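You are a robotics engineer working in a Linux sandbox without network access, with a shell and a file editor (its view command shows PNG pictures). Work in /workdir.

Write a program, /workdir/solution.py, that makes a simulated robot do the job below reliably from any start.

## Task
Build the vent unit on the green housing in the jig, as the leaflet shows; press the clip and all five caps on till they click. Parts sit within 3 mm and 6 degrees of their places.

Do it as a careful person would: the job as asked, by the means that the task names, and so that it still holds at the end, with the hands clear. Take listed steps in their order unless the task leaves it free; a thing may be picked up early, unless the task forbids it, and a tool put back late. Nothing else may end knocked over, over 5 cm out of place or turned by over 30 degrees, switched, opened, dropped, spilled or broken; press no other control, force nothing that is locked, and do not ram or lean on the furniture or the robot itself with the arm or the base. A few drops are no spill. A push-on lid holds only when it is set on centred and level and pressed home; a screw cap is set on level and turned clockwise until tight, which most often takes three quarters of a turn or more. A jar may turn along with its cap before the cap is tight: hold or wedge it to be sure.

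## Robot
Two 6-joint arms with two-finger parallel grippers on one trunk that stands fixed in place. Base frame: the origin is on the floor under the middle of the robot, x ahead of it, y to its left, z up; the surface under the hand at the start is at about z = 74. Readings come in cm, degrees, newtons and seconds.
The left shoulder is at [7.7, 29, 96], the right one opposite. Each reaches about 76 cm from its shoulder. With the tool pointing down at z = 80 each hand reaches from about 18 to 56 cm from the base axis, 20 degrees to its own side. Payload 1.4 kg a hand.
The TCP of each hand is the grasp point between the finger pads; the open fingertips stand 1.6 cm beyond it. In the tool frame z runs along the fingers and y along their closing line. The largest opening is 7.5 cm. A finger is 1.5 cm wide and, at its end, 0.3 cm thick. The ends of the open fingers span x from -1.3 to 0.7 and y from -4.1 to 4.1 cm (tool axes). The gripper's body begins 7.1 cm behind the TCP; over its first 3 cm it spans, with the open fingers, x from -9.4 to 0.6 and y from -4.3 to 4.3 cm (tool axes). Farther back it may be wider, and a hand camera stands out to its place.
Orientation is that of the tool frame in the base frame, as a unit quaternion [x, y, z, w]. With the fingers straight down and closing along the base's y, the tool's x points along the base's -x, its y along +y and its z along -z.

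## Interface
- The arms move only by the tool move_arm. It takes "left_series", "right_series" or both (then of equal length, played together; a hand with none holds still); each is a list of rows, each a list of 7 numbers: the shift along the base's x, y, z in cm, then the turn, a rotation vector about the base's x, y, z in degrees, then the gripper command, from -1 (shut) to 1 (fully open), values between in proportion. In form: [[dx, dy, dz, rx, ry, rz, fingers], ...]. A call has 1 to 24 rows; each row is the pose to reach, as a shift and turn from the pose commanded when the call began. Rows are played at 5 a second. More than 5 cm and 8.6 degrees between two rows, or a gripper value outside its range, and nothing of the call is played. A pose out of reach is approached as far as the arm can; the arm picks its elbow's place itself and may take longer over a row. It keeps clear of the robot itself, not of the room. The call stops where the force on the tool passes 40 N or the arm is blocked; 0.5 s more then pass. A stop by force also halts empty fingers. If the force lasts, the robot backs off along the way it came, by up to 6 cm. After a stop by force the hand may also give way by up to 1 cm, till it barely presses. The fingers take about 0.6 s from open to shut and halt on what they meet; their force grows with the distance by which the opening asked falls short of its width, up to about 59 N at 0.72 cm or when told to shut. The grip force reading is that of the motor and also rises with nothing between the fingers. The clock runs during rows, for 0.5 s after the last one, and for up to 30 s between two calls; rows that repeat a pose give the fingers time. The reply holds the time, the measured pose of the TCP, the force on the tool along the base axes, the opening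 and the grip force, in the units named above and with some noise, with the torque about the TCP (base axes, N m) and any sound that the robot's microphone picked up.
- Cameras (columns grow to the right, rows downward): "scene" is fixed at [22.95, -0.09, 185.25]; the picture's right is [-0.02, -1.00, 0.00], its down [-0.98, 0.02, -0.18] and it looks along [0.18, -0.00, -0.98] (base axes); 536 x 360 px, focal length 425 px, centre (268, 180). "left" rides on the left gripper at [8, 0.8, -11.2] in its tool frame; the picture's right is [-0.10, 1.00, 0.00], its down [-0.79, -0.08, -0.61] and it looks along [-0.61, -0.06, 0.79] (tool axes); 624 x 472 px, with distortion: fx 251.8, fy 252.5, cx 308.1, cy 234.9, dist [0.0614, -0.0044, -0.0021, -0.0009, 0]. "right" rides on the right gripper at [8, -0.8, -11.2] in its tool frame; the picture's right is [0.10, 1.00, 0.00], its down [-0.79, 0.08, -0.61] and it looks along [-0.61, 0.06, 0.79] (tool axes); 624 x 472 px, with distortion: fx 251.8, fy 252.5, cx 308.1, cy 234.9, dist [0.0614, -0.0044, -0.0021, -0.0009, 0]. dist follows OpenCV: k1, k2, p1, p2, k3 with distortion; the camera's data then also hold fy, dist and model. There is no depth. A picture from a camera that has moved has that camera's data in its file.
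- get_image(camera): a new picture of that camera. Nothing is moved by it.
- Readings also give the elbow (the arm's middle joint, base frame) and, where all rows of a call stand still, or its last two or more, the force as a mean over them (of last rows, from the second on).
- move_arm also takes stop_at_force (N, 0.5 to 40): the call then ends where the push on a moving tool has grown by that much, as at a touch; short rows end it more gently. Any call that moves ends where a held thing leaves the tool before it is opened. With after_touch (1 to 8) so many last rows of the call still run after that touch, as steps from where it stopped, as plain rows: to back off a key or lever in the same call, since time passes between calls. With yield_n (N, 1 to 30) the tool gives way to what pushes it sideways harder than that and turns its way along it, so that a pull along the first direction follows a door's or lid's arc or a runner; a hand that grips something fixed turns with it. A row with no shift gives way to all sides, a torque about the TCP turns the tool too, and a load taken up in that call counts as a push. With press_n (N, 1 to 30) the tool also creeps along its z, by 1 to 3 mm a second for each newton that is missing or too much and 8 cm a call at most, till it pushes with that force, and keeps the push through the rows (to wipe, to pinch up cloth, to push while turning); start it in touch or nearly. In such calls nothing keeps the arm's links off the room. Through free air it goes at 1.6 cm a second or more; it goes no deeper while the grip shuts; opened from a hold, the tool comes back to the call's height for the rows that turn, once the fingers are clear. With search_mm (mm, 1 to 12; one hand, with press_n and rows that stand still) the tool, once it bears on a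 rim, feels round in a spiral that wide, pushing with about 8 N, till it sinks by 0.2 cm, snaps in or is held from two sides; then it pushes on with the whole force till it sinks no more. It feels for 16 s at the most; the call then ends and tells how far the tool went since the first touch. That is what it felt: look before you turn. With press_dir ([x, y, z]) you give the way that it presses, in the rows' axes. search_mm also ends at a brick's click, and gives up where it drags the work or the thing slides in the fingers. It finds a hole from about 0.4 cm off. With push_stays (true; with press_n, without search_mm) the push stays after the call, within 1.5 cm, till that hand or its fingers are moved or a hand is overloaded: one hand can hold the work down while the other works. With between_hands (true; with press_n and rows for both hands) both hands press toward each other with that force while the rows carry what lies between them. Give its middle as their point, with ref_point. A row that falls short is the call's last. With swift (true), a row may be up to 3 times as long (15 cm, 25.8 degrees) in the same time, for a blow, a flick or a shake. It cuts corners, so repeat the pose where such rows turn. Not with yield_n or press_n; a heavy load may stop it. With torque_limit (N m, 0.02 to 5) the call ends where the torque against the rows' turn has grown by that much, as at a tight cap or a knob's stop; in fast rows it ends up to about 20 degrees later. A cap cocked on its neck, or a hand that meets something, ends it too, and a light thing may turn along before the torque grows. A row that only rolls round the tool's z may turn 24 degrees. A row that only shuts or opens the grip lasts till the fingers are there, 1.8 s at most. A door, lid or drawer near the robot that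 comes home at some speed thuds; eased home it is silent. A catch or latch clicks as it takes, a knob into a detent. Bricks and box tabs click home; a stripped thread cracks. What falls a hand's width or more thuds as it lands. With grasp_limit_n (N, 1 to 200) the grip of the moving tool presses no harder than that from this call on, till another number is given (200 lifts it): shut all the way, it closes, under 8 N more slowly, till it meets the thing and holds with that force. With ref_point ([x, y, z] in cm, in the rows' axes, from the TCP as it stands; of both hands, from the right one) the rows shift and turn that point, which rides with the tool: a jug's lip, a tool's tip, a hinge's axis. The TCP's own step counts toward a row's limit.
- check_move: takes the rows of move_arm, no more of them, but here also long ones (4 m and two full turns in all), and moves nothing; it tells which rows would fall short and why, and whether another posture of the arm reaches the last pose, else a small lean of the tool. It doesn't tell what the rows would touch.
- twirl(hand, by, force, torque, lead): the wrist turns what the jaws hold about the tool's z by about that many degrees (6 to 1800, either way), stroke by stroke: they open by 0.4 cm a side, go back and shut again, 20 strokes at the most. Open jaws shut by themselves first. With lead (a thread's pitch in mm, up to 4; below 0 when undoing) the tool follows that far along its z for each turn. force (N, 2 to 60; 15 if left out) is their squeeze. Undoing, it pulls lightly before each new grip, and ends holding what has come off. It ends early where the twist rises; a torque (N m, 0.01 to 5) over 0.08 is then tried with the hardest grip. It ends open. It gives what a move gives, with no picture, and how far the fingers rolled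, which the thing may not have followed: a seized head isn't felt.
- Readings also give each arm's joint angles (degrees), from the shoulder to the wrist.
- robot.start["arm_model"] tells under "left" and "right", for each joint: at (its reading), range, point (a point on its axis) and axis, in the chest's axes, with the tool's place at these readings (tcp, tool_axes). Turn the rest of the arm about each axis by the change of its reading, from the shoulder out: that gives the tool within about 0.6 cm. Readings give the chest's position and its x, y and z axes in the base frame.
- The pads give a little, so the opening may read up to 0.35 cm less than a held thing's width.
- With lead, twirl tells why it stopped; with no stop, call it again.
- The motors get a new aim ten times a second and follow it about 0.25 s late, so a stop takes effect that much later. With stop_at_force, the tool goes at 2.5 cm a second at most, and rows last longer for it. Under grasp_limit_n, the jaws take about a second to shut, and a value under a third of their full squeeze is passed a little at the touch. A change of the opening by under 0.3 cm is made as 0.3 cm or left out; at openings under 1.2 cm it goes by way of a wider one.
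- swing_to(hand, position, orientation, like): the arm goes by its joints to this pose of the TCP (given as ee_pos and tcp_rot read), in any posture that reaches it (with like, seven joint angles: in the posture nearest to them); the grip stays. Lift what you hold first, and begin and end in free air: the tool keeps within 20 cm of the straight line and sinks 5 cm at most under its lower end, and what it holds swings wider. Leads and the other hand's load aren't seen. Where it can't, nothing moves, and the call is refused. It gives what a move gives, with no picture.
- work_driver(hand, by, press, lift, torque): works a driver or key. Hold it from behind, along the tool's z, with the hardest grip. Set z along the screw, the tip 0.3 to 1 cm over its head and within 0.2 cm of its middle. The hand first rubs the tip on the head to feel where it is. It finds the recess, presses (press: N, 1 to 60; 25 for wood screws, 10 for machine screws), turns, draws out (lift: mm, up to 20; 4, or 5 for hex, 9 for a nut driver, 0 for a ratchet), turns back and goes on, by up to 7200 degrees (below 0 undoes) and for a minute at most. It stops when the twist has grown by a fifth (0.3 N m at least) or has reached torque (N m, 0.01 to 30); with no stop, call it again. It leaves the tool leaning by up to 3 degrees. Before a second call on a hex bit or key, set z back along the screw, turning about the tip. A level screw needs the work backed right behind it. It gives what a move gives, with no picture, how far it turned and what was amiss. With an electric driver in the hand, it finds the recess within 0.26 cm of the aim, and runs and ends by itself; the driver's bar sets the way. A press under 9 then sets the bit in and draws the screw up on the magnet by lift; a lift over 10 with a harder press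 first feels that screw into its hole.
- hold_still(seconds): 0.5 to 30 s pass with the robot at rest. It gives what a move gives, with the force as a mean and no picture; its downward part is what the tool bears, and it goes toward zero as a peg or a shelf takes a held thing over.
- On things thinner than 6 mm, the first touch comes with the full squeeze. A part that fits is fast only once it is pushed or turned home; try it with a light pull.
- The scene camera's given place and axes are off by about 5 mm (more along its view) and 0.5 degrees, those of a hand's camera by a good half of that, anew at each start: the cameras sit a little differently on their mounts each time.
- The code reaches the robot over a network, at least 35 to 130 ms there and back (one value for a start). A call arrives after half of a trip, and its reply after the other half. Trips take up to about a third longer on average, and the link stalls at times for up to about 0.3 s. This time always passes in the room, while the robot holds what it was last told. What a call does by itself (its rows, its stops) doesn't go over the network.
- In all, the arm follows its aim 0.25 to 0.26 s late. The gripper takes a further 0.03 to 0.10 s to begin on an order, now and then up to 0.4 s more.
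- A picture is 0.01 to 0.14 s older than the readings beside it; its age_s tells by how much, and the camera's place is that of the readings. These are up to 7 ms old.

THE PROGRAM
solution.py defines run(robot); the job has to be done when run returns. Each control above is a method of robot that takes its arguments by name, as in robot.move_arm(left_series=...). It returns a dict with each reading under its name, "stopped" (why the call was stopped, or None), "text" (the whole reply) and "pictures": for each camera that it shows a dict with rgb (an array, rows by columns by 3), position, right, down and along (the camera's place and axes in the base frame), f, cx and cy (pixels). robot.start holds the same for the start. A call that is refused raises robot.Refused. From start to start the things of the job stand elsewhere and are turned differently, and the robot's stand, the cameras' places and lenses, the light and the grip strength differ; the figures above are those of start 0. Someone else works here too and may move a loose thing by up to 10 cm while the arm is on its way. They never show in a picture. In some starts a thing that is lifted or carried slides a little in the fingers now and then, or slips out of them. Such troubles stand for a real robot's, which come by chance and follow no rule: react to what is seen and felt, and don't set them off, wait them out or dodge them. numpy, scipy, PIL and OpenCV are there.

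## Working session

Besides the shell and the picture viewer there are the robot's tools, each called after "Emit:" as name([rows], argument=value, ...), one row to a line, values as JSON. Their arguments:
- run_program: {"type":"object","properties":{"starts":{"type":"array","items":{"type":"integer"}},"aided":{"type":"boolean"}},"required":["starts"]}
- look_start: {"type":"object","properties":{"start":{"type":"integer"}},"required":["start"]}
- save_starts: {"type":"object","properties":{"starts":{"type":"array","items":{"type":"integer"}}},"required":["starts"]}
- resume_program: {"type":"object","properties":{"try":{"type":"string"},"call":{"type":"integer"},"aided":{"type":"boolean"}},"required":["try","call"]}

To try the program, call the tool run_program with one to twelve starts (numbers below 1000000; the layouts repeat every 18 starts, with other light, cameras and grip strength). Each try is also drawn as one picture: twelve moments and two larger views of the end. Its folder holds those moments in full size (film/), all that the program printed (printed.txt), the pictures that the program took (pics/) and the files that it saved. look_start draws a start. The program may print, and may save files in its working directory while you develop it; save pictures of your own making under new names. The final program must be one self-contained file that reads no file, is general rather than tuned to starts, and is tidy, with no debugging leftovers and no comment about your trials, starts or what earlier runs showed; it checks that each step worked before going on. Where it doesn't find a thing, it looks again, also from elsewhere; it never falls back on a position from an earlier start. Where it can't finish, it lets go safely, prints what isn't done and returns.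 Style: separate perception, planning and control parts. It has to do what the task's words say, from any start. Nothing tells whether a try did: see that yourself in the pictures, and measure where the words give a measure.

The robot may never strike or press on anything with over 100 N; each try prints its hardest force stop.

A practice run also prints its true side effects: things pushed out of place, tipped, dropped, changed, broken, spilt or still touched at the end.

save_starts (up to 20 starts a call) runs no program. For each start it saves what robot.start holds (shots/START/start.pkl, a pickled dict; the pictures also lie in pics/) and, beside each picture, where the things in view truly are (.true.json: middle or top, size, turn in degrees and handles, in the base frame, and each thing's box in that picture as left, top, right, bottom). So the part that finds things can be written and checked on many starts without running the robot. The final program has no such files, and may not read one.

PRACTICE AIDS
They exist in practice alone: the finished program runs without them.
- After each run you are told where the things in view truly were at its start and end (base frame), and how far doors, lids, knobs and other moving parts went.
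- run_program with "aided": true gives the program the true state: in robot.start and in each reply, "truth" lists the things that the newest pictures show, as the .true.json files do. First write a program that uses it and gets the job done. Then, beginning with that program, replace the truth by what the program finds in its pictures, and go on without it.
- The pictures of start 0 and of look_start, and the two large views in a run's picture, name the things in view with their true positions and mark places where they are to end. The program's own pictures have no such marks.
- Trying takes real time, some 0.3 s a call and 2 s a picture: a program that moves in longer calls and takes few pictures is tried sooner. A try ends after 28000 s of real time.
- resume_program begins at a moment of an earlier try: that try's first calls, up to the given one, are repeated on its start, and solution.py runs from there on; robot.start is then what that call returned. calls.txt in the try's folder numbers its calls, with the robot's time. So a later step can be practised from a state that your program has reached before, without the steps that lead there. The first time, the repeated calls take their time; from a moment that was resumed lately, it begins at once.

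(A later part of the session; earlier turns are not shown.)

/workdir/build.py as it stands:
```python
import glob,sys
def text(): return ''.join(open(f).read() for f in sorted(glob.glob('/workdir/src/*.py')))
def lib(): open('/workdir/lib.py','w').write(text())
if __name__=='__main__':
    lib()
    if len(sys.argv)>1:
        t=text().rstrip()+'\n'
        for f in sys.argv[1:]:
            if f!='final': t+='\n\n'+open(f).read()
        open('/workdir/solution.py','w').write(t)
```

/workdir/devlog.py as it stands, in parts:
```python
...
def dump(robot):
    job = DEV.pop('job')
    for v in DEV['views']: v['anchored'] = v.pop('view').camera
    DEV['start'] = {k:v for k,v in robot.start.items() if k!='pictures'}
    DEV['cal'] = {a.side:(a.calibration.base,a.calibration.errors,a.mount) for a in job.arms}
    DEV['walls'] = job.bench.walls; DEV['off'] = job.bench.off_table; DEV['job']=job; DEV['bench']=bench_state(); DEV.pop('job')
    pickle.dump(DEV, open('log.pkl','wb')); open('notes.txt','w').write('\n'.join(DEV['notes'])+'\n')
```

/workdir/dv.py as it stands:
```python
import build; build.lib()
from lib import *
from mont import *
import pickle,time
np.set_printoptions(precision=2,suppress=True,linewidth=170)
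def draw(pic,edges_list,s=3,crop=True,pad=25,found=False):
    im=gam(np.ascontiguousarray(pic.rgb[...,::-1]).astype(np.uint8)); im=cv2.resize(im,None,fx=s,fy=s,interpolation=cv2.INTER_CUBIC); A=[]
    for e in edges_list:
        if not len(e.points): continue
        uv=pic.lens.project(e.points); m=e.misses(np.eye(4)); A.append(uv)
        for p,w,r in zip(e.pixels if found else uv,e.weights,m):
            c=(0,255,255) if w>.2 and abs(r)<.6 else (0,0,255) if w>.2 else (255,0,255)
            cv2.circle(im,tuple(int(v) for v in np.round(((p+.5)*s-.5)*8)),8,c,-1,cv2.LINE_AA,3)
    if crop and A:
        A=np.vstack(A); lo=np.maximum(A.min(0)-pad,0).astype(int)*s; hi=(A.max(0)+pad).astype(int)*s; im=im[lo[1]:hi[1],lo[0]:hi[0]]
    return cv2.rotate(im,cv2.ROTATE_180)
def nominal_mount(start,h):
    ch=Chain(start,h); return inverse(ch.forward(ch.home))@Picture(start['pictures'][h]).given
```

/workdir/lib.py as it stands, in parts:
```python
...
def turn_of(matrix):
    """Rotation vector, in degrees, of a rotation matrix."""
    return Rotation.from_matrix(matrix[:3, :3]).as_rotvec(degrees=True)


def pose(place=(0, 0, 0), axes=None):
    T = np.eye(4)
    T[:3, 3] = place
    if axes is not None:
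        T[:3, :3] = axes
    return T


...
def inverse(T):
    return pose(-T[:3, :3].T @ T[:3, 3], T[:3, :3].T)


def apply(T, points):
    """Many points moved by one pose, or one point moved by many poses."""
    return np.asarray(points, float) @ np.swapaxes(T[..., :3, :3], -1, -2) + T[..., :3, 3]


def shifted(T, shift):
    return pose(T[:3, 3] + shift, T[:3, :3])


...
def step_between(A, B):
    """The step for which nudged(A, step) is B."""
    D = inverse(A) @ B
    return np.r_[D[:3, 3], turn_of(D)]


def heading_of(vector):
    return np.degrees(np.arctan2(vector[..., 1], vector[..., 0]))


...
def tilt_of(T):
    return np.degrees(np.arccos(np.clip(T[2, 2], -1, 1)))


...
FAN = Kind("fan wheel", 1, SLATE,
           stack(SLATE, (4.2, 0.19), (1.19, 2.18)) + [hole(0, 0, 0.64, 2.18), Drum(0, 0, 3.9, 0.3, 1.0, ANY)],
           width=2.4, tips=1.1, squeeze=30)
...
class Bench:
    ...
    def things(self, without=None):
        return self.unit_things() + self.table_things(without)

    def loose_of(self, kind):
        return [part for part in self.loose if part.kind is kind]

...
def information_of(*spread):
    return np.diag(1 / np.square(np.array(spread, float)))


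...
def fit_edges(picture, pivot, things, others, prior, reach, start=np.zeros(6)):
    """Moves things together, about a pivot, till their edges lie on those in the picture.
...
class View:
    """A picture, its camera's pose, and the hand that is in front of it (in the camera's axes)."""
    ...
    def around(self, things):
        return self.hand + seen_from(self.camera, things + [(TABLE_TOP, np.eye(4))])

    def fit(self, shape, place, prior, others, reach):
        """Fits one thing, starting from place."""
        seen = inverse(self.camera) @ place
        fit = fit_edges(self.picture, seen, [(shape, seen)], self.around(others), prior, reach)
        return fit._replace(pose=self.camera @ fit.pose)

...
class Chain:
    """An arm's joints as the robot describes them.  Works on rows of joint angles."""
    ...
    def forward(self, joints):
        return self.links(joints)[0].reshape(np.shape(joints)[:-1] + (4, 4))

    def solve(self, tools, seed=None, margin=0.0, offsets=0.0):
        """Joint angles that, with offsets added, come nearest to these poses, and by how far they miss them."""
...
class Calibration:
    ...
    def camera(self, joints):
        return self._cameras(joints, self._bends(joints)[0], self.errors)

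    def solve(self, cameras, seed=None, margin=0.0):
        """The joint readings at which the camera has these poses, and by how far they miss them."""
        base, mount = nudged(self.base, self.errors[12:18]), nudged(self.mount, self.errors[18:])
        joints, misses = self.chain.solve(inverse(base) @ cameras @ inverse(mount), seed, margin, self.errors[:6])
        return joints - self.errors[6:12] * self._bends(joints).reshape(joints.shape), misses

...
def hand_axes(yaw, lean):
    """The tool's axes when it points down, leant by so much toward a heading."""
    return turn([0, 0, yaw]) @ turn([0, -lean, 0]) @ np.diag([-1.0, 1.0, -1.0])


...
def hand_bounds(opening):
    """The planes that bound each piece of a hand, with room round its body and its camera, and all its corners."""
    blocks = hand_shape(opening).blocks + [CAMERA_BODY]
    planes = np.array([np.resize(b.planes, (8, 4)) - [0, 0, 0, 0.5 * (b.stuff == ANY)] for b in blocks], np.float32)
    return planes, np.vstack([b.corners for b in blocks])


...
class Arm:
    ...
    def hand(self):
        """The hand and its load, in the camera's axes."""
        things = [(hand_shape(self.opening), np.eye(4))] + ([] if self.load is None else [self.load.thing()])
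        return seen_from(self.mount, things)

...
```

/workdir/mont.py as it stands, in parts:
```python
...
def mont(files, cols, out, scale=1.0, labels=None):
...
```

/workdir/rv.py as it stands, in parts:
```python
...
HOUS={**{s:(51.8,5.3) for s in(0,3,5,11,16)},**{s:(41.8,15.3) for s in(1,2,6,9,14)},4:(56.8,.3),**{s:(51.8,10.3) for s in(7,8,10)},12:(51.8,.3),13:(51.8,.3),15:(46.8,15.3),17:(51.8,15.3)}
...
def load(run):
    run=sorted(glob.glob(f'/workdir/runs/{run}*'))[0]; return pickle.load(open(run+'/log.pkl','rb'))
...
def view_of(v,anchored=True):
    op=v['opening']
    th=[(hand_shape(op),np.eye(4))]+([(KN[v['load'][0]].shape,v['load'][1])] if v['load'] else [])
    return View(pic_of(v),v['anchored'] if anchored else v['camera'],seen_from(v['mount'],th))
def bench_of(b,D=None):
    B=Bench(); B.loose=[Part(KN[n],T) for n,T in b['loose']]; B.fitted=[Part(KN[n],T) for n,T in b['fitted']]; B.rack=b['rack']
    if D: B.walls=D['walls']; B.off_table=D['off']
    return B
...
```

Emit:
run_program(starts=[0], aided=true)

```text
start 0: the program ran to its end; ended at 1057 s after 823 calls; force stops 0; side effects: none; picture: runs/013_start0/film.png
truly, at the start (base frame, cm): brass bush middle [35.5, 9.0, 75.2], turned 87.0 degrees; fan wheel middle [65.0, -15.2, 75.1], turned 89.0 degrees; pleated filter middle [60.8, 38.0, 76.9], turned 0.0 degrees; rubber damper middle [52.8, -20.4, 74.6], turned -59.0 degrees; pleated filter middle [60.8, 33.5, 76.9], turned 0.0 degrees; rubber damper middle [43.9, -9.7, 74.6], turned -68.0 degrees; pleated filter middle [60.8, 29.0, 76.9], turned 0.0 degrees; rubber damper middle [38.4, -28.3, 74.6], turned -94.0 degrees; pleated filter middle [60.8, 24.5, 76.9], turned 0.0 degrees; rubber damper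 middle [33.5, -29.6, 74.6], turned 98.0 degrees; slotted vent cover middle [42.5, 35.9, 75.0], turned -126.0 degrees; spindle clip middle [65.6, 4.6, 74.5], turned 120.0 degrees; corner cap middle [36.4, 3.7, 74.7], turned 148.0 degrees; corner cap middle [48.3, -46.4, 74.7], turned 6.0 degrees; corner cap middle [47.6, -21.4, 74.7], turned -20.0 degrees; corner cap middle [48.6, -12.1, 74.7], turned 91.0 degrees
truly, at the end (base frame, cm): brass bush middle [35.5, 9.0, 75.2], turned 87.0 degrees; fan wheel middle [65.0, -15.2, 75.1], turned 89.0 degrees; pleated filter middle [60.8, 38.0, 76.9], turned 0.0 degrees; rubber damper middle [52.8, -20.4, 74.6], turned -59.0 degrees; pleated filter middle [60.8, 33.5, 76.9], turned 0.0 degrees; rubber damper middle [43.9, -9.7, 74.6], turned -68.0 degrees; pleated filter middle [60.8, 29.0, 76.9], turned 0.0 degrees; rubber damper middle [38.4, -28.3, 74.6], turned -94.0 degrees; pleated filter middle [60.8, 24.5, 76.9], turned 0.0 degrees; rubber damper middle [33.5, -29.6, 74.6], turned 98.0 degrees; slotted vent cover middle [42.5, 35.9, 75.0], turned -126.0 degrees; spindle clip middle [65.6, 4.6, 74.5], turned 120.0 degrees; corner cap middle [36.4, 3.7, 74.7], turned 148.0 degrees; corner cap middle [48.3, -46.4, 74.7], turned 6.0 degrees; corner cap middle [47.6, -21.4, 74.7], turned -20.0 degrees; corner cap middle [48.6, -12.1, 74.7], turned 91.0 degrees
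6.5 None []
{'press_n': 3, 'press_dir': [0, 0, -1]} [39.96 20.03 76.38] [40.12 19.9  75.62] [-1.8, 1.3, 5.2] 670.9 None
   up [-0.15 -0.04  0.28]
sync [ 0.04 -0.03 -0.01  0.01 -0.02  0.  ] 673.5 None []
{'stop_at_force': 3} [39.97 19.95 76.5 ] [40.02 19.94 75.71] [-0.1, -0.2, -0.3] 678.1 stopped in row 5 (left hand): the force on the tool changed by as much as was asked; the commanded pose now lies on the row's line, as far along as the tool got
   up [-0.04  0.01  0.8 ]
sync [ 0.02  0.02  0.09 -0.02 -0.01  0.  ] 680.6 None []
{'stop_at_force': 3} [39.92 19.98 76.45] [40.02 19.98 75.67] [0.1, 0.4, 0.6] 685.0 stopped in row 5 (left hand): the force on the tool changed by as much as was asked; the commanded pose now lies on the row's line, as far along as the tool got
   up [0.05 0.05 0.95]
sync [ 0.09  0.03 -0.01  0.03  0.1  -0.  ] 687.5 None []
{'stop_at_force': 3} [39.94 20.01 76.45] [40.03 19.98 75.7 ] [0.7, 0.2, -1.0] 691.8 stopped in row 5 (left hand): the force on the tool changed by as much as was asked; the commanded pose now lies on the row's line, as far along as the tool got
   up [-0.01  0.05  0.81]
sync [-0.   -0.06  0.06 -0.07  0.   -0.  ] 694.2 None []
{} [39.99 20.06 76.54] [40.07 20.02 75.65] [-2.3, 0.4, 4.2] 698.5 None
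   up [-0.1  -0.06  0.87]
sync [-0.01 -0.06  0.06 -0.    0.1   0.1 ] 701.2 None []
{} [39.9  20.03 76.42] [39.99 19.98 75.66] [-1.0, 1.2, 3.7] 705.4 None
   up [ 0.05 -0.01  0.91]
sync [-0.09  0.05 -0.01 -0.08 -0.1   0.  ] 708.1 None []
{} [39.9  20.02 76.48] [40.06 19.96 75.66] [-1.7, 0.5, 3.7] 712.4 None
   up [ 0.07 -0.05  0.94]
sync [-0.01 -0.    0.    0.    0.01 -0.  ] 715.0 None []
sync [ 0.05  0.01  0.01  0.01 -0.03  0.01] 721.1 None []
sync [-0.07 -0.    0.    0.   -0.01  0.  ] 724.6 None []
right [50, -2, 90] variant 1 calls 7.625 hover [0.05 0.04 0.05 0.04 0.06 0.11 0.03 0.08] 
    end [0.06 0.11 0.08 0.05 0.07 0.06 0.07 0.06] mean [-0.   -0.03 -0.02] sd [0.05 0.05 0.08]
right [50, -2, 90] variant 2 calls 7.875 hover [0.08 0.05 0.04 0.09 0.07 0.03 0.02 0.01] 
    end [0.06 0.07 0.02 0.06 0.04 0.11 0.09 0.09] mean [-0.    0.02 -0.17] sd [0.05 0.05 0.1 ]
right [50, -2, 90] variant 3 calls 8.625 hover [0.03 0.02 0.03 0.05 0.17 0.04 0.08 0.04] 
    end [0.04 0.07 0.   0.06 0.16 0.09 0.03 0.08] mean [-0.02 -0.01 -0.07] sd [0.06 0.04 0.07]
right [50, -2, 90] variant 4 calls 8.75 hover [0.02 0.07 0.05 0.04 0.01 0.09 0.08 0.03] 
    end [0.06 0.01 0.01 0.03 0.07 0.05 0.03 0.05] mean [ 0.03  0.   -0.07] sd [0.02 0.02 0.06]
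```

```bash
cd /workdir; head -c 3500 runs/013_start0/printed.txt
```

```text
sync [-0.06 -0.    0.01  0.01 -0.02 -0.1 ] 0.8 None []
sync [ 0.11 -0.03  0.09  0.01 -0.    0.  ] 4.4 None []
left [42, 12, 90] variant 1 calls 6.25 hover [0.02 0.08 0.04 0.02 0.07 0.05 0.08 0.03] 
    end [0.06 0.07 0.02 0.02 0.02 0.07 0.03 0.05] mean [-0.02  0.01  0.03] sd [0.03 0.03 0.06]
left [42, 12, 90] variant 2 calls 5.25 hover [0.03 0.04 0.04 0.03 0.04 0.03 0.12 0.02] 
    end [0.03 0.06 0.05 0.02 0.05 0.04 0.06 0.04] mean [-0.01  0.02 -0.22] sd [0.02 0.03 0.11]
left [42, 12, 90] variant 3 calls 9.125 hover [0.08 0.07 0.04 0.15 0.08 0.07 0.06 0.04] 
    end [0.06 0.05 0.02 0.04 0.09 0.06 0.06 0.1 ] mean [ 0.   -0.02 -0.05] sd [0.05 0.03 0.06]
left [42, 12, 90] variant 4 calls 9.125 hover [0.02 0.13 0.02 0.03 0.03 0.06 0.04 0.07] 
    end [0.06 0.07 0.02 0.02 0.04 0.03 0.04 0.01] mean [ 0.    0.01 -0.09] sd [0.03 0.03 0.06]
sync [-0.   -0.03 -0.04  0.08  0.   -0.  ] 307.6 None []
left [55, 8, 90] variant 1 calls 7.125 hover [0.06 0.03 0.02 0.06 0.08 0.03 0.02 0.01] 
    end [0.05 0.02 0.02 0.08 0.05 0.09 0.04 0.02] mean [0.   0.   0.16] sd [0.04 0.03 0.16]
left [55, 8, 90] variant 2 calls 6.5 hover [0.01 0.04 0.09 0.04 0.03 0.02 0.03 0.05] 
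    end [0.03 0.07 0.1  0.07 0.03 0.08 0.03 0.05] mean [ 0.    0.02 -0.13] sd [0.03 0.05 0.14]
left [55, 8, 90] variant 3 calls 9.625 hover [0.05 0.02 0.07 0.09 0.05 0.09 0.03 0.07] 
    end [0.05 0.01 0.07 0.05 0.05 0.02 0.08 0.06] mean [ 0.02 -0.   -0.06] sd [0.03 0.03 0.05]
left [55, 8, 90] variant 4 calls 9.75 hover [0.04 0.03 0.05 0.06 0.03 0.05 0.01 0.06] 
    end [0.02 0.03 0.08 0.04 0.   0.03 0.05 0.03] mean [ 0.    0.01 -0.06] sd [0.03 0.03 0.05]
{'press_n': 3, 'press_dir': [0, 0, -1]} [39.97 20.02 76.38] [40.12 19.96 75.66] [-0.7, 0.6, 3.2] 657.0 None
   up [-0.05  0.04  0.3 ]
sync [ 0.01  0.02 -0.04  0.04 -0.01  0.  ] 659.5 None []
{'press_n': 3, 'press_dir': [0, 0, -1]} [39.96 20.01 76.44] [40.1  19.99 75.63] [-0.8, 0.5, 4.5] 664.0 None
   up [-0.12  0.01  0.23]
sync [ 0.04 -0.03  0.03 -0.01  0.08  0.  ] 666.5 None []
{'press_n': 3, 'press_dir': [0, 0, -1]} [39.96 20.03 76.38] [40.12 19.9  75.62] [-1.8, 1.3, 5.2] 670.9 None
   up [-0.15 -0.04  0.28]
sync [ 0.04 -0.03 -0.01  0.01 -0.02  0.  ] 673.5 None []
{'stop_at_force': 3} [39.97 19.95 76.5 ] [40.02 19.94 75.71] [-0.1, -0.2, -0.3] 678.1 stopped in row 5 (left hand): the force on the tool changed by as much as was asked; the commanded pose now lies on the row's line, as far along as the tool got
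   up [-0.04  0.01  0.8 ]
sync [ 0.02  0.02  0.09 -0.02 -0.01  0.  ] 680.6 None []
{'stop_at_force': 3} [39.92 19.98 76.45] [40.02 19.98 75.67] [0.1, 0.4, 0.6] 685.0 stopped in row 5 (left hand): the force on the tool changed by as much as was asked; the commanded pose now lies on the row's line, as far along as the tool got
   up [0.05 0.05 0.95]
sync [ 0.09  0.03 -0.01  0.03  0.1  -0.  ] 687.5 None []
{'stop_at_force': 3} [39.94 20.01 76.45] [40.03 19.98 75.7 ] [0.7, 0.2, -1.0] 691.8 stopped in row 5 (left hand): the force on the tool changed by as much as was asked; the commanded pose now lies on the row's line, as far along as the tool got
   up [-0.01  0.05  0.81]
sync [-0.   -0.06  0.06 -0.07  0.   -0.  ] 694.2 None []
{} [39.99 20.06 76.54] [40.07 20.02 75.65] [-2.3, 0.4, 4.2] 698.5 None
   up [-0.1  -0.06  0.87]
sync [-0.01 -0.06  0.06 -0.    0.1   0.1 ] 701.2 None []
{} [39.9  20.03 76.42] [39.99 19.98 75.66] [-1.0, 1.2, 3.7] 705.4 None
   up [ 0.05 -0.01  0.91]
sync [-0.09  0.05 -0.01 -0.08 -0.1   0.  ] 708.1 None []
{} [39.9  
```

```bash
cd /workdir && cat > x_body.py <<'E'
import pickle
def run(robot):
    out=[]; rng=np.random.default_rng(0); side='left'; ch=Chain(robot.start,side); T0=ch.forward(ch.home)
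    for k in range(420):
        while True:
            P=np.array([rng.uniform(14,34),rng.uniform(-15,55),rng.choice([76,76,80,86])]); lean=rng.choice([-14,0,0,14,27,37,50]); tw=rng.uniform(-100,100)
            T=pose(P,hand_axes(heading_of(P-ch.points[0])+tw,lean)); q,m=ch.solve(T,margin=2)
            if m<.02: break
        M=shifted(T,[0,0,0]); H=pose([36,P[1]*.5+8,92],T[:3,:3])
        r=robot.check_move(left_series=[[*map(float,(X-T0)[:3,3]),*map(float,turn_of(X@inverse(T0))),1.] for X in(M,)])
        out.append((T,q,r['text']))
    for o in out[:12]: print(o[0][:3,3],o[2])
    pickle.dump((out,{k:v for k,v in robot.start.items() if k!='pictures'}),open('log.pkl','wb'))
E
python3 build.py x_body.py
```

```text
(no output)
```

Emit:
run_program(starts=[0], aided=true)

```text
start 0: the program ran to its end; ended at 20 s after 420 calls; force stops 0; side effects: none; picture: runs/014_start0/film.png
truly, at the start (base frame, cm): brass bush middle [35.5, 9.0, 75.2], turned 87.0 degrees; fan wheel middle [65.0, -15.2, 75.1], turned 89.0 degrees; pleated filter middle [60.8, 38.0, 76.9], turned 0.0 degrees; rubber damper middle [52.8, -20.4, 74.6], turned -59.0 degrees; pleated filter middle [60.8, 33.5, 76.9], turned 0.0 degrees; rubber damper middle [43.9, -9.7, 74.6], turned -68.0 degrees; pleated filter middle [60.8, 29.0, 76.9], turned 0.0 degrees; rubber damper middle [38.4, -28.3, 74.6], turned -94.0 degrees; pleated filter middle [60.8, 24.5, 76.9], turned 0.0 degrees; rubber damper middle [33.5, -29.6, 74.6], turned 98.0 degrees; slotted vent cover middle [42.5, 35.9, 75.0], turned -126.0 degrees; spindle clip middle [65.6, 4.6, 74.5], turned 120.0 degrees; corner cap middle [36.4, 3.7, 74.7], turned 148.0 degrees; corner cap middle [48.3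, -46.4, 74.7], turned 6.0 degrees; corner cap middle [47.6, -21.4, 74.7], turned -20.0 degrees; corner cap middle [48.6, -12.1, 74.7], turned 91.0 degrees
truly, at the end (base frame, cm): brass bush middle [35.5, 9.0, 75.2], turned 87.0 degrees; fan wheel middle [65.0, -15.2, 75.1], turned 89.0 degrees; pleated filter middle [60.8, 38.0, 76.9], turned 0.0 degrees; rubber damper middle [52.8, -20.4, 74.6], turned -59.0 degrees; pleated filter middle [60.8, 33.5, 76.9], turned 0.0 degrees; rubber damper middle [43.9, -9.7, 74.6], turned -68.0 degrees; pleated filter middle [60.8, 29.0, 76.9], turned 0.0 degrees; rubber damper middle [38.4, -28.3, 74.6], turned -94.0 degrees; pleated filter middle [60.8, 24.5, 76.9], turned 0.0 degrees; rubber damper middle [33.5, -29.6, 74.6], turned 98.0 degrees; slotted vent cover middle [42.5, 35.9, 75.0], turned -126.0 degrees; spindle clip middle [65.6, 4.6, 74.5], turned 120.0 degrees; corner cap middle [36.4, 3.7, 74.7], turned 148.0 degrees; corner cap middle [48.3, -46.4, 74.7], turned 6.0 degrees; corner cap middle [47.6, -21.4, 74.7], turned -20.0 degrees; corner cap middle [48.6, -12.1, 74.7], turned 91.0 degrees
[26.73923375  3.88506996 76.        ] left hand would fall short: row 1 (row 1: the arm would meet the robot's body; short by 4.2 cm and 27.0 degrees; no clear posture reaches the last pose from here; it does with the tool turned by [-16.0, 26.0, 0.0] degrees about the base axes)
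[30.26540478 48.89289041 80.        ] every row is in reach
[ 31.14808553 -12.64900973  86.        ] left hand would fall short: row 1 (row 1: the arm would meet the other arm; short by 4.0 cm and 18.0 degrees; no clear posture reaches the last pose from here; it does with the tool turned by [-14.0, -1.0, 6.0] degrees about the base axes)
[31.26357845 22.90228542 76.        ] every row is in reach
[14.56639342 -6.30017065 76.        ] left hand would fall short: row 1 (row 1: the arm would meet the robot's body; short by 11.3 cm and 18.0 degrees; no clear posture reaches the last pose from here)
[27.71083969 30.53214934 86.        ] every row is in reach
[16.7019301  35.50418381 86.        ] left hand would fall short: row 1 (row 1: the arm would meet the robot's body; short by 11.8 cm and 7.0 degrees; no clear posture reaches the last pose from here; it does with the tool turned by [-29.0, 5.0, -7.0] degrees about the base axes)
[23.71670718 47.2641484  76.        ] left hand would fall short: row 1 (row 1: the arm would meet the robot's body; short by 12.6 cm and 17.0 degrees; another posture of the arm reaches the last pose)
[25.43059661  7.53085738 80.        ] every row is in reach
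[21.83238001 47.31920464 76.        ] every row is in reach
[15.68030687 43.28509034 76.        ] left hand would fall short: row 1 (row 1: the arm would meet the robot's body; short by 23.5 cm and 22.0 degrees; no clear posture reaches the last pose from here)
[ 31.52968462 -10.90023756  80.        ] left hand would fall short: row 1 (row 1: the arm would meet the other arm; short by 14.0 cm and 62.0 degrees; another posture of the arm reaches the last pose)
```

```bash
cd /workdir; head -c 4500 runs/014_start0/printed.txt
```

```text
[26.73923375  3.88506996 76.        ] left hand would fall short: row 1 (row 1: the arm would meet the robot's body; short by 4.2 cm and 27.0 degrees; no clear posture reaches the last pose from here; it does with the tool turned by [-16.0, 26.0, 0.0] degrees about the base axes)
[30.26540478 48.89289041 80.        ] every row is in reach
[ 31.14808553 -12.64900973  86.        ] left hand would fall short: row 1 (row 1: the arm would meet the other arm; short by 4.0 cm and 18.0 degrees; no clear posture reaches the last pose from here; it does with the tool turned by [-14.0, -1.0, 6.0] degrees about the base axes)
[31.26357845 22.90228542 76.        ] every row is in reach
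[14.56639342 -6.30017065 76.        ] left hand would fall short: row 1 (row 1: the arm would meet the robot's body; short by 11.3 cm and 18.0 degrees; no clear posture reaches the last pose from here)
[27.71083969 30.53214934 86.        ] every row is in reach
[16.7019301  35.50418381 86.        ] left hand would fall short: row 1 (row 1: the arm would meet the robot's body; short by 11.8 cm and 7.0 degrees; no clear posture reaches the last pose from here; it does with the tool turned by [-29.0, 5.0, -7.0] degrees about the base axes)
[23.71670718 47.2641484  76.        ] left hand would fall short: row 1 (row 1: the arm would meet the robot's body; short by 12.6 cm and 17.0 degrees; another posture of the arm reaches the last pose)
[25.43059661  7.53085738 80.        ] every row is in reach
[21.83238001 47.31920464 76.        ] every row is in reach
[15.68030687 43.28509034 76.        ] left hand would fall short: row 1 (row 1: the arm would meet the robot's body; short by 23.5 cm and 22.0 degrees; no clear posture reaches the last pose from here)
[ 31.52968462 -10.90023756  80.        ] left hand would fall short: row 1 (row 1: the arm would meet the other arm; short by 14.0 cm and 62.0 degrees; another posture of the arm reaches the last pose)
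```

```bash
cd /workdir && cat > t17.py <<'E'
from rv import *
O,st=pickle.load(open('runs/014_start0/log.pkl','rb')); ch=Chain(st,'left')
O=[o for o in O if 'other arm' not in o[2]]
bad=np.array(["robot's body" in o[2] for o in O]); print(len(O),bad.sum(),sum('every row' in o[2] for o in O))
pts=hand_bounds(7.5)[1]
# densify hand + wrist
ring=np.array([(r*np.cos(a),r*np.sin(a),z) for a in np.arange(0,6.28,.8) for r,z in((3.5,-14),(3.5,-17),(3.5,-21),(3.5,-24))])
pts=np.vstack([pts,ring])
P=np.array([apply(o[0],pts) for o in O])
best=[]
for X in np.arange(12,26,.5):
  for Z in np.arange(78,96,1.):
    for Y in(30,36,38,40,42,44,48,60):
        d=np.maximum(np.maximum(P[...,0]-X,P[...,2]-Z),np.abs(P[...,1])-Y).min(1)
        best.append((((d<0)!=bad).sum(),X,Z,Y))
best.sort(); print(best[:10]); _,X,Z,Y=best[0]
d=np.maximum(np.maximum(P[...,0]-X,P[...,2]-Z),np.abs(P[...,1])-Y).min(1)
for k in np.flatnonzero((d<0)!=bad): T=O[k][0]; print(bad[k],'d %.1f'%d[k],T[:3,3],'lean %.0f'%(180-tilt_of(T)),'head %.0f'%heading_of(-T[:3,0]),O[k][1].round(),O[k][2][70:190])
E
python3 t17.py
```

```text
396 176 220
[(np.int64(9), np.float64(16.5), np.float64(86.0), 48), (np.int64(11), np.float64(17.0), np.float64(86.0), 48), (np.int64(12), np.float64(16.0), np.float64(86.0), 48), (np.int64(15), np.float64(16.5), np.float64(86.0), 60), (np.int64(16), np.float64(17.0), np.float64(85.0), 48), (np.int64(16), np.float64(17.0), np.float64(86.0), 44), (np.int64(17), np.float64(16.5), np.float64(86.0), 44), (np.int64(18), np.float64(16.0), np.float64(86.0), 60), (np.int64(18), np.float64(16.5), np.float64(85.0), 48), (np.int64(19), np.float64(17.0), np.float64(86.0), 60)]
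True d 0.0 [20.89 15.12 86.  ] lean 50 head -33 [ 56. -48. 172.   9. 107.  15.] 's body; short by 2.0 cm and 8.0 degrees; no clear posture reaches the last pose from here; it does with the tool turned
False d -0.6 [18.04 50.65 86.  ] lean 14 head -39 [-40.   3. 134.  45. 104. -79.] 
True d 0.0 [17.46 26.05 86.  ] lean 50 head 24 [ 73. -36. 163.  62. 139. 102.] 's body; short by 3.1 cm and 8.0 degrees; no clear posture reaches the last pose from here)
False d -0.4 [23.03 41.1  76.  ] lean 37 head 86 [-16.   7. 163.  -4. 125.  66.] 
False d -0.1 [20.55 25.86 86.  ] lean 14 head 83 [-15. -15. 150.  50.  77.  68.] 
True d 0.6 [14.66 54.3  80.  ] lean 0 head -21 [-61.  13. 135.  32.  90. -82.] 's body; short by 11.2 cm and 5.0 degrees; another posture of the arm reaches the last pose)
True d 2.2 [18.03 52.89 76.  ] lean 0 head 107 [-68.  26. 130.  25.  90.  39.] 's body; short by 14.3 cm and 33.0 degrees; another posture of the arm reaches the last pose)
True d 0.0 [16.91  1.47 86.  ] lean 50 head -16 [ 87.   3. 139.  17. 136.  62.] 's body; short by 1.1 cm and 3.0 degrees; no clear posture reaches the last pose from here)
False d -1.4 [17.68 47.02 86.  ] lean 50 head 109 [-27. -16. 154.  33. 139.  78.] 
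```

```bash
cd /workdir && cat > t18.py <<'E'
from rv import *
D=load('012'); ims=[]
for n in(23,24):
    v=D['views'][n-1]; V=view_of(v); B=bench_of(v['bench']); fan=B.loose_of(FAN)[0]; tool=v['camera']@inverse(v['mount'])
    for dz in(-.5,0,.5,1):
        P=fan.pose.copy(); ray=P[:3,3]-V.camera[:3,3]; P[:3,3]+=ray*(dz-P[2,3])/ray[2]
        f=V.fit(FAN.shape,P,information_of(.8,.8,1,.5,.5,1),B.things(fan),11)
        print(n,dz,'%.2f'%f.support,len(f.edges.points),f.pose[:3,3],turn_of(f.pose),'sd',np.sqrt(np.diag(np.linalg.inv(f.information))),'in tool',(inverse(tool)@f.pose)[:3,3])
    ims.append(draw(V.picture,[f.edges],3))
for n in(25,26):
    v=D['views'][n-1]; V=view_of(v); B=bench_of(v['bench']); seen=inverse(v['mount'])@v['load'][1]
    others=V.hand[:1]+View(V.picture,V.camera,[]).around(B.things())
    f=fit_edges(V.picture,seen,[(FAN.shape,seen)],others,information_of(.4,.4,.4,10,10,1),16)
    print(n,'%.2f'%f.support,'believed',v['load'][1][:3,3],'fit',(v['mount']@f.pose)[:3,3],step_between(seen,f.pose))
    ims.append(draw(V.picture,[f.edges],3))
mont(ims,2,'v/m.png')
for m in D['moves']:
    if 58<m['call']<66: print(m['call'],m['tool'][:3,3],[t['centre'] for t in m['reply']['truth'] if 'fan' in t['name']],[t['tilt'] for t in m['reply']['truth'] if 'fan' in t['name']])
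E
python3 t18.py
```

```text
23 -0.5 0.97 191 [  6.73 -20.44   0.37] [-0.34  0.22 -0.  ] sd [0.03 0.03 0.08 0.41 0.42 1.  ] in tool [0.69 0.27 8.03]
23 0 0.97 191 [  6.72 -20.44   0.38] [-0.35  0.22  0.  ] sd [0.03 0.03 0.08 0.41 0.42 1.  ] in tool [0.7  0.27 8.02]
23 0.5 0.97 191 [  6.72 -20.44   0.39] [-0.35  0.21  0.  ] sd [0.03 0.03 0.08 0.41 0.42 1.  ] in tool [0.7  0.27 8.02]
23 1 0.97 191 [  6.72 -20.43   0.39] [-0.35  0.21  0.  ] sd [0.03 0.03 0.08 0.41 0.42 1.  ] in tool [0.7  0.27 8.01]
24 -0.5 0.96 186 [  6.75 -20.23   0.23] [-0.23  0.24  0.  ] sd [0.03 0.03 0.05 0.38 0.39 1.  ] in tool [0.82 0.26 3.84]
24 0 0.96 186 [  6.75 -20.23   0.23] [-0.23  0.23  0.  ] sd [0.03 0.03 0.05 0.38 0.39 1.  ] in tool [0.82 0.27 3.84]
24 0.5 0.96 186 [  6.75 -20.23   0.24] [-0.23  0.24  0.  ] sd [0.03 0.03 0.05 0.38 0.39 1.  ] in tool [0.82 0.27 3.84]
24 1 0.96 186 [  6.75 -20.23   0.24] [-0.24  0.23  0.  ] sd [0.03 0.03 0.05 0.38 0.39 1.  ] in tool [0.82 0.27 3.83]
25 0.92 believed [0.51 0.   3.09] fit [ 0.2  -0.03  2.66] [ 0.13 -0.15  0.49 -0.51  0.11  0.  ]
26 0.79 believed [0.51 0.   3.09] fit [ 0.25 -0.02  2.72] [ 0.11 -0.12  0.42  3.58  3.69 -0.  ]
59 [  6.46 -20.34   4.16] [[48.2, -4.7, 75.1]] [0]
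61 [  6.54 -20.12   3.34] [[48.2, -4.7, 75.1]] [0]
62 [  6.58 -20.17   3.19] [[48.4, -4.8, 75.4]] [0]
63 [  6.66 -11.99  11.74] [[50.7, 1.7, 86.8]] [4]
64 [-0.23  0.13  8.55] [[41.9, 15.2, 81.1]] [1]
```

```bash
cd /workdir && cat > t19.py <<'E'
from rv import *
D=load(sys.argv[1]); M=D['moves']; H=np.r_[HOUS[2],74]
for a,b,c in zip(M,M[1:],M[2:]):
    if 'grasp_limit_n' in b['options']:
        f=lambda m:min(m['reply']['truth'],key=lambda t:np.linalg.norm(t['centre']-H-m['tool'][:3,3]))
        print(b['call'],f(a)['name'],'lean %.0f'%(180-tilt_of(a['tool'])),'part moved',np.array(f(b)['centre'])-f(a)['centre'],'tilt',f(b)['tilt'],f(c)['tilt'],'tool moved',(b['tool']-a['tool'])[:3,3],'F',b['reply'][b['side']+'_contact_force'],'w',b['reply'][b['side']+'_gripper_width'],b['reply'][b['side']+'_gripper_force'],'in tool',apply(inverse(b['tool']),f(b)['centre']-H))
E
python3 t19.py 012; python3 rv.py 012 23,24,25,26,27,28 p
```

```text
41 brass bush lean 0 part moved [0.  0.  0.1] tilt 1 0 tool moved [ 0.02 -0.04  0.01] F [0.9, -0.7, 0.3] w 1.08 28.4 in tool [-0.    0.32  1.65]
62 fan wheel lean 14 part moved [ 0.2 -0.1  0.3] tilt 0 4 tool moved [ 0.04 -0.05 -0.15] F [-0.8, 1.7, -0.4] w 2.26 28.9 in tool [0.47 0.06 1.73]
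84 spindle clip lean 37 part moved [0. 0. 0.] tilt 0 1 tool moved [-0.01  0.06 -0.02] F [-1.4, -0.4, 1.5] w 1.66 27.6 in tool [ 0.64 -0.17  1.72]
96 spindle clip lean 0 part moved [-0.1 -0.1  0. ] tilt 0 1 tool moved [-0.04 -0.06 -0.01] F [0.0, 0.4, 1.7] w 1.7 27.7 in tool [0.06 0.41 1.61]
132 pleated filter lean 0 part moved [0.  0.  0.1] tilt 0 0 tool moved [0.13 0.14 0.04] F [1.9, 0.1, 0.9] w 0.44 25.6 in tool [-0.05 -0.42  1.5 ]
164 pleated filter lean 0 part moved [0.  0.  0.1] tilt 0 1 tool moved [-0.07  0.05 -0.06] F [0.3, -0.5, 0.5] w 0.44 25.0 in tool [ 0.02 -0.36  1.47]
196 pleated filter lean 0 part moved [0.  0.  0.1] tilt 0 1 tool moved [ 0.09  0.04 -0.01] F [1.8, 1.0, 1.0] w 0.44 25.1 in tool [ 0.18 -0.4   1.64]
225 pleated filter lean 8 part moved [0.  0.  0.1] tilt 0 1 tool moved [ 0.12 -0.01 -0.05] F [1.0, 0.2, 0.4] w 0.44 24.4 in tool [ 0.12 -0.41  1.94]
259 rubber damper lean 2 part moved [-0.2  0.   0. ] tilt 1 3 tool moved [ 0.4   0.12 -0.05] F [-0.3, 0.3, 4.8] w 1.66 9.7 in tool [-0.18  0.32  1.16]
291 rubber damper lean 7 part moved [-0.2 -0.2  0.1] tilt 2 6 tool moved [ 0.39  0.1  -0.06] F [0.1, 0.9, 3.8] w 1.66 10.4 in tool [-0.13  0.35  1.35]
321 rubber damper lean 27 part moved [0.  0.  0.1] tilt 0 0 tool moved [-0.01 -0.01 -0.03] F [-0.4, -0.2, 0.3] w 1.63 12.6 in tool [0.1  0.27 1.04]
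351 rubber damper lean 0 part moved [ 0.1 -0.1  0. ] tilt 1 0 tool moved [ 0.02  0.08 -0.04] F [0.0, -0.3, -0.4] w 1.63 10.7 in tool [-0.19  0.4   0.99]
364 rubber damper lean 2 part moved [-0.1 -0.1  0. ] tilt 0 4 tool moved [ 0.37  0.17 -0.04] F [0.4, 0.9, 6.5] w 1.66 10.8 in tool [-0.45  0.43  1.14]
396 slotted vent cover lean 2 part moved [-0.4  0.7  0.1] tilt 0 1 tool moved [ 0.01  0.1  -0.04] F [-0.5, -1.0, 6.9] w 2.5 34.3 in tool [-0.42 -0.4   0.92]
430 corner cap lean 3 part moved [-0.2  0.8  0. ] tilt 90 17 tool moved [ 0.42  0.23 -0.06] F [0.2, 1.2, 9.2] w 0.0 44.5 in tool [1.58 1.04 0.8 ]
```

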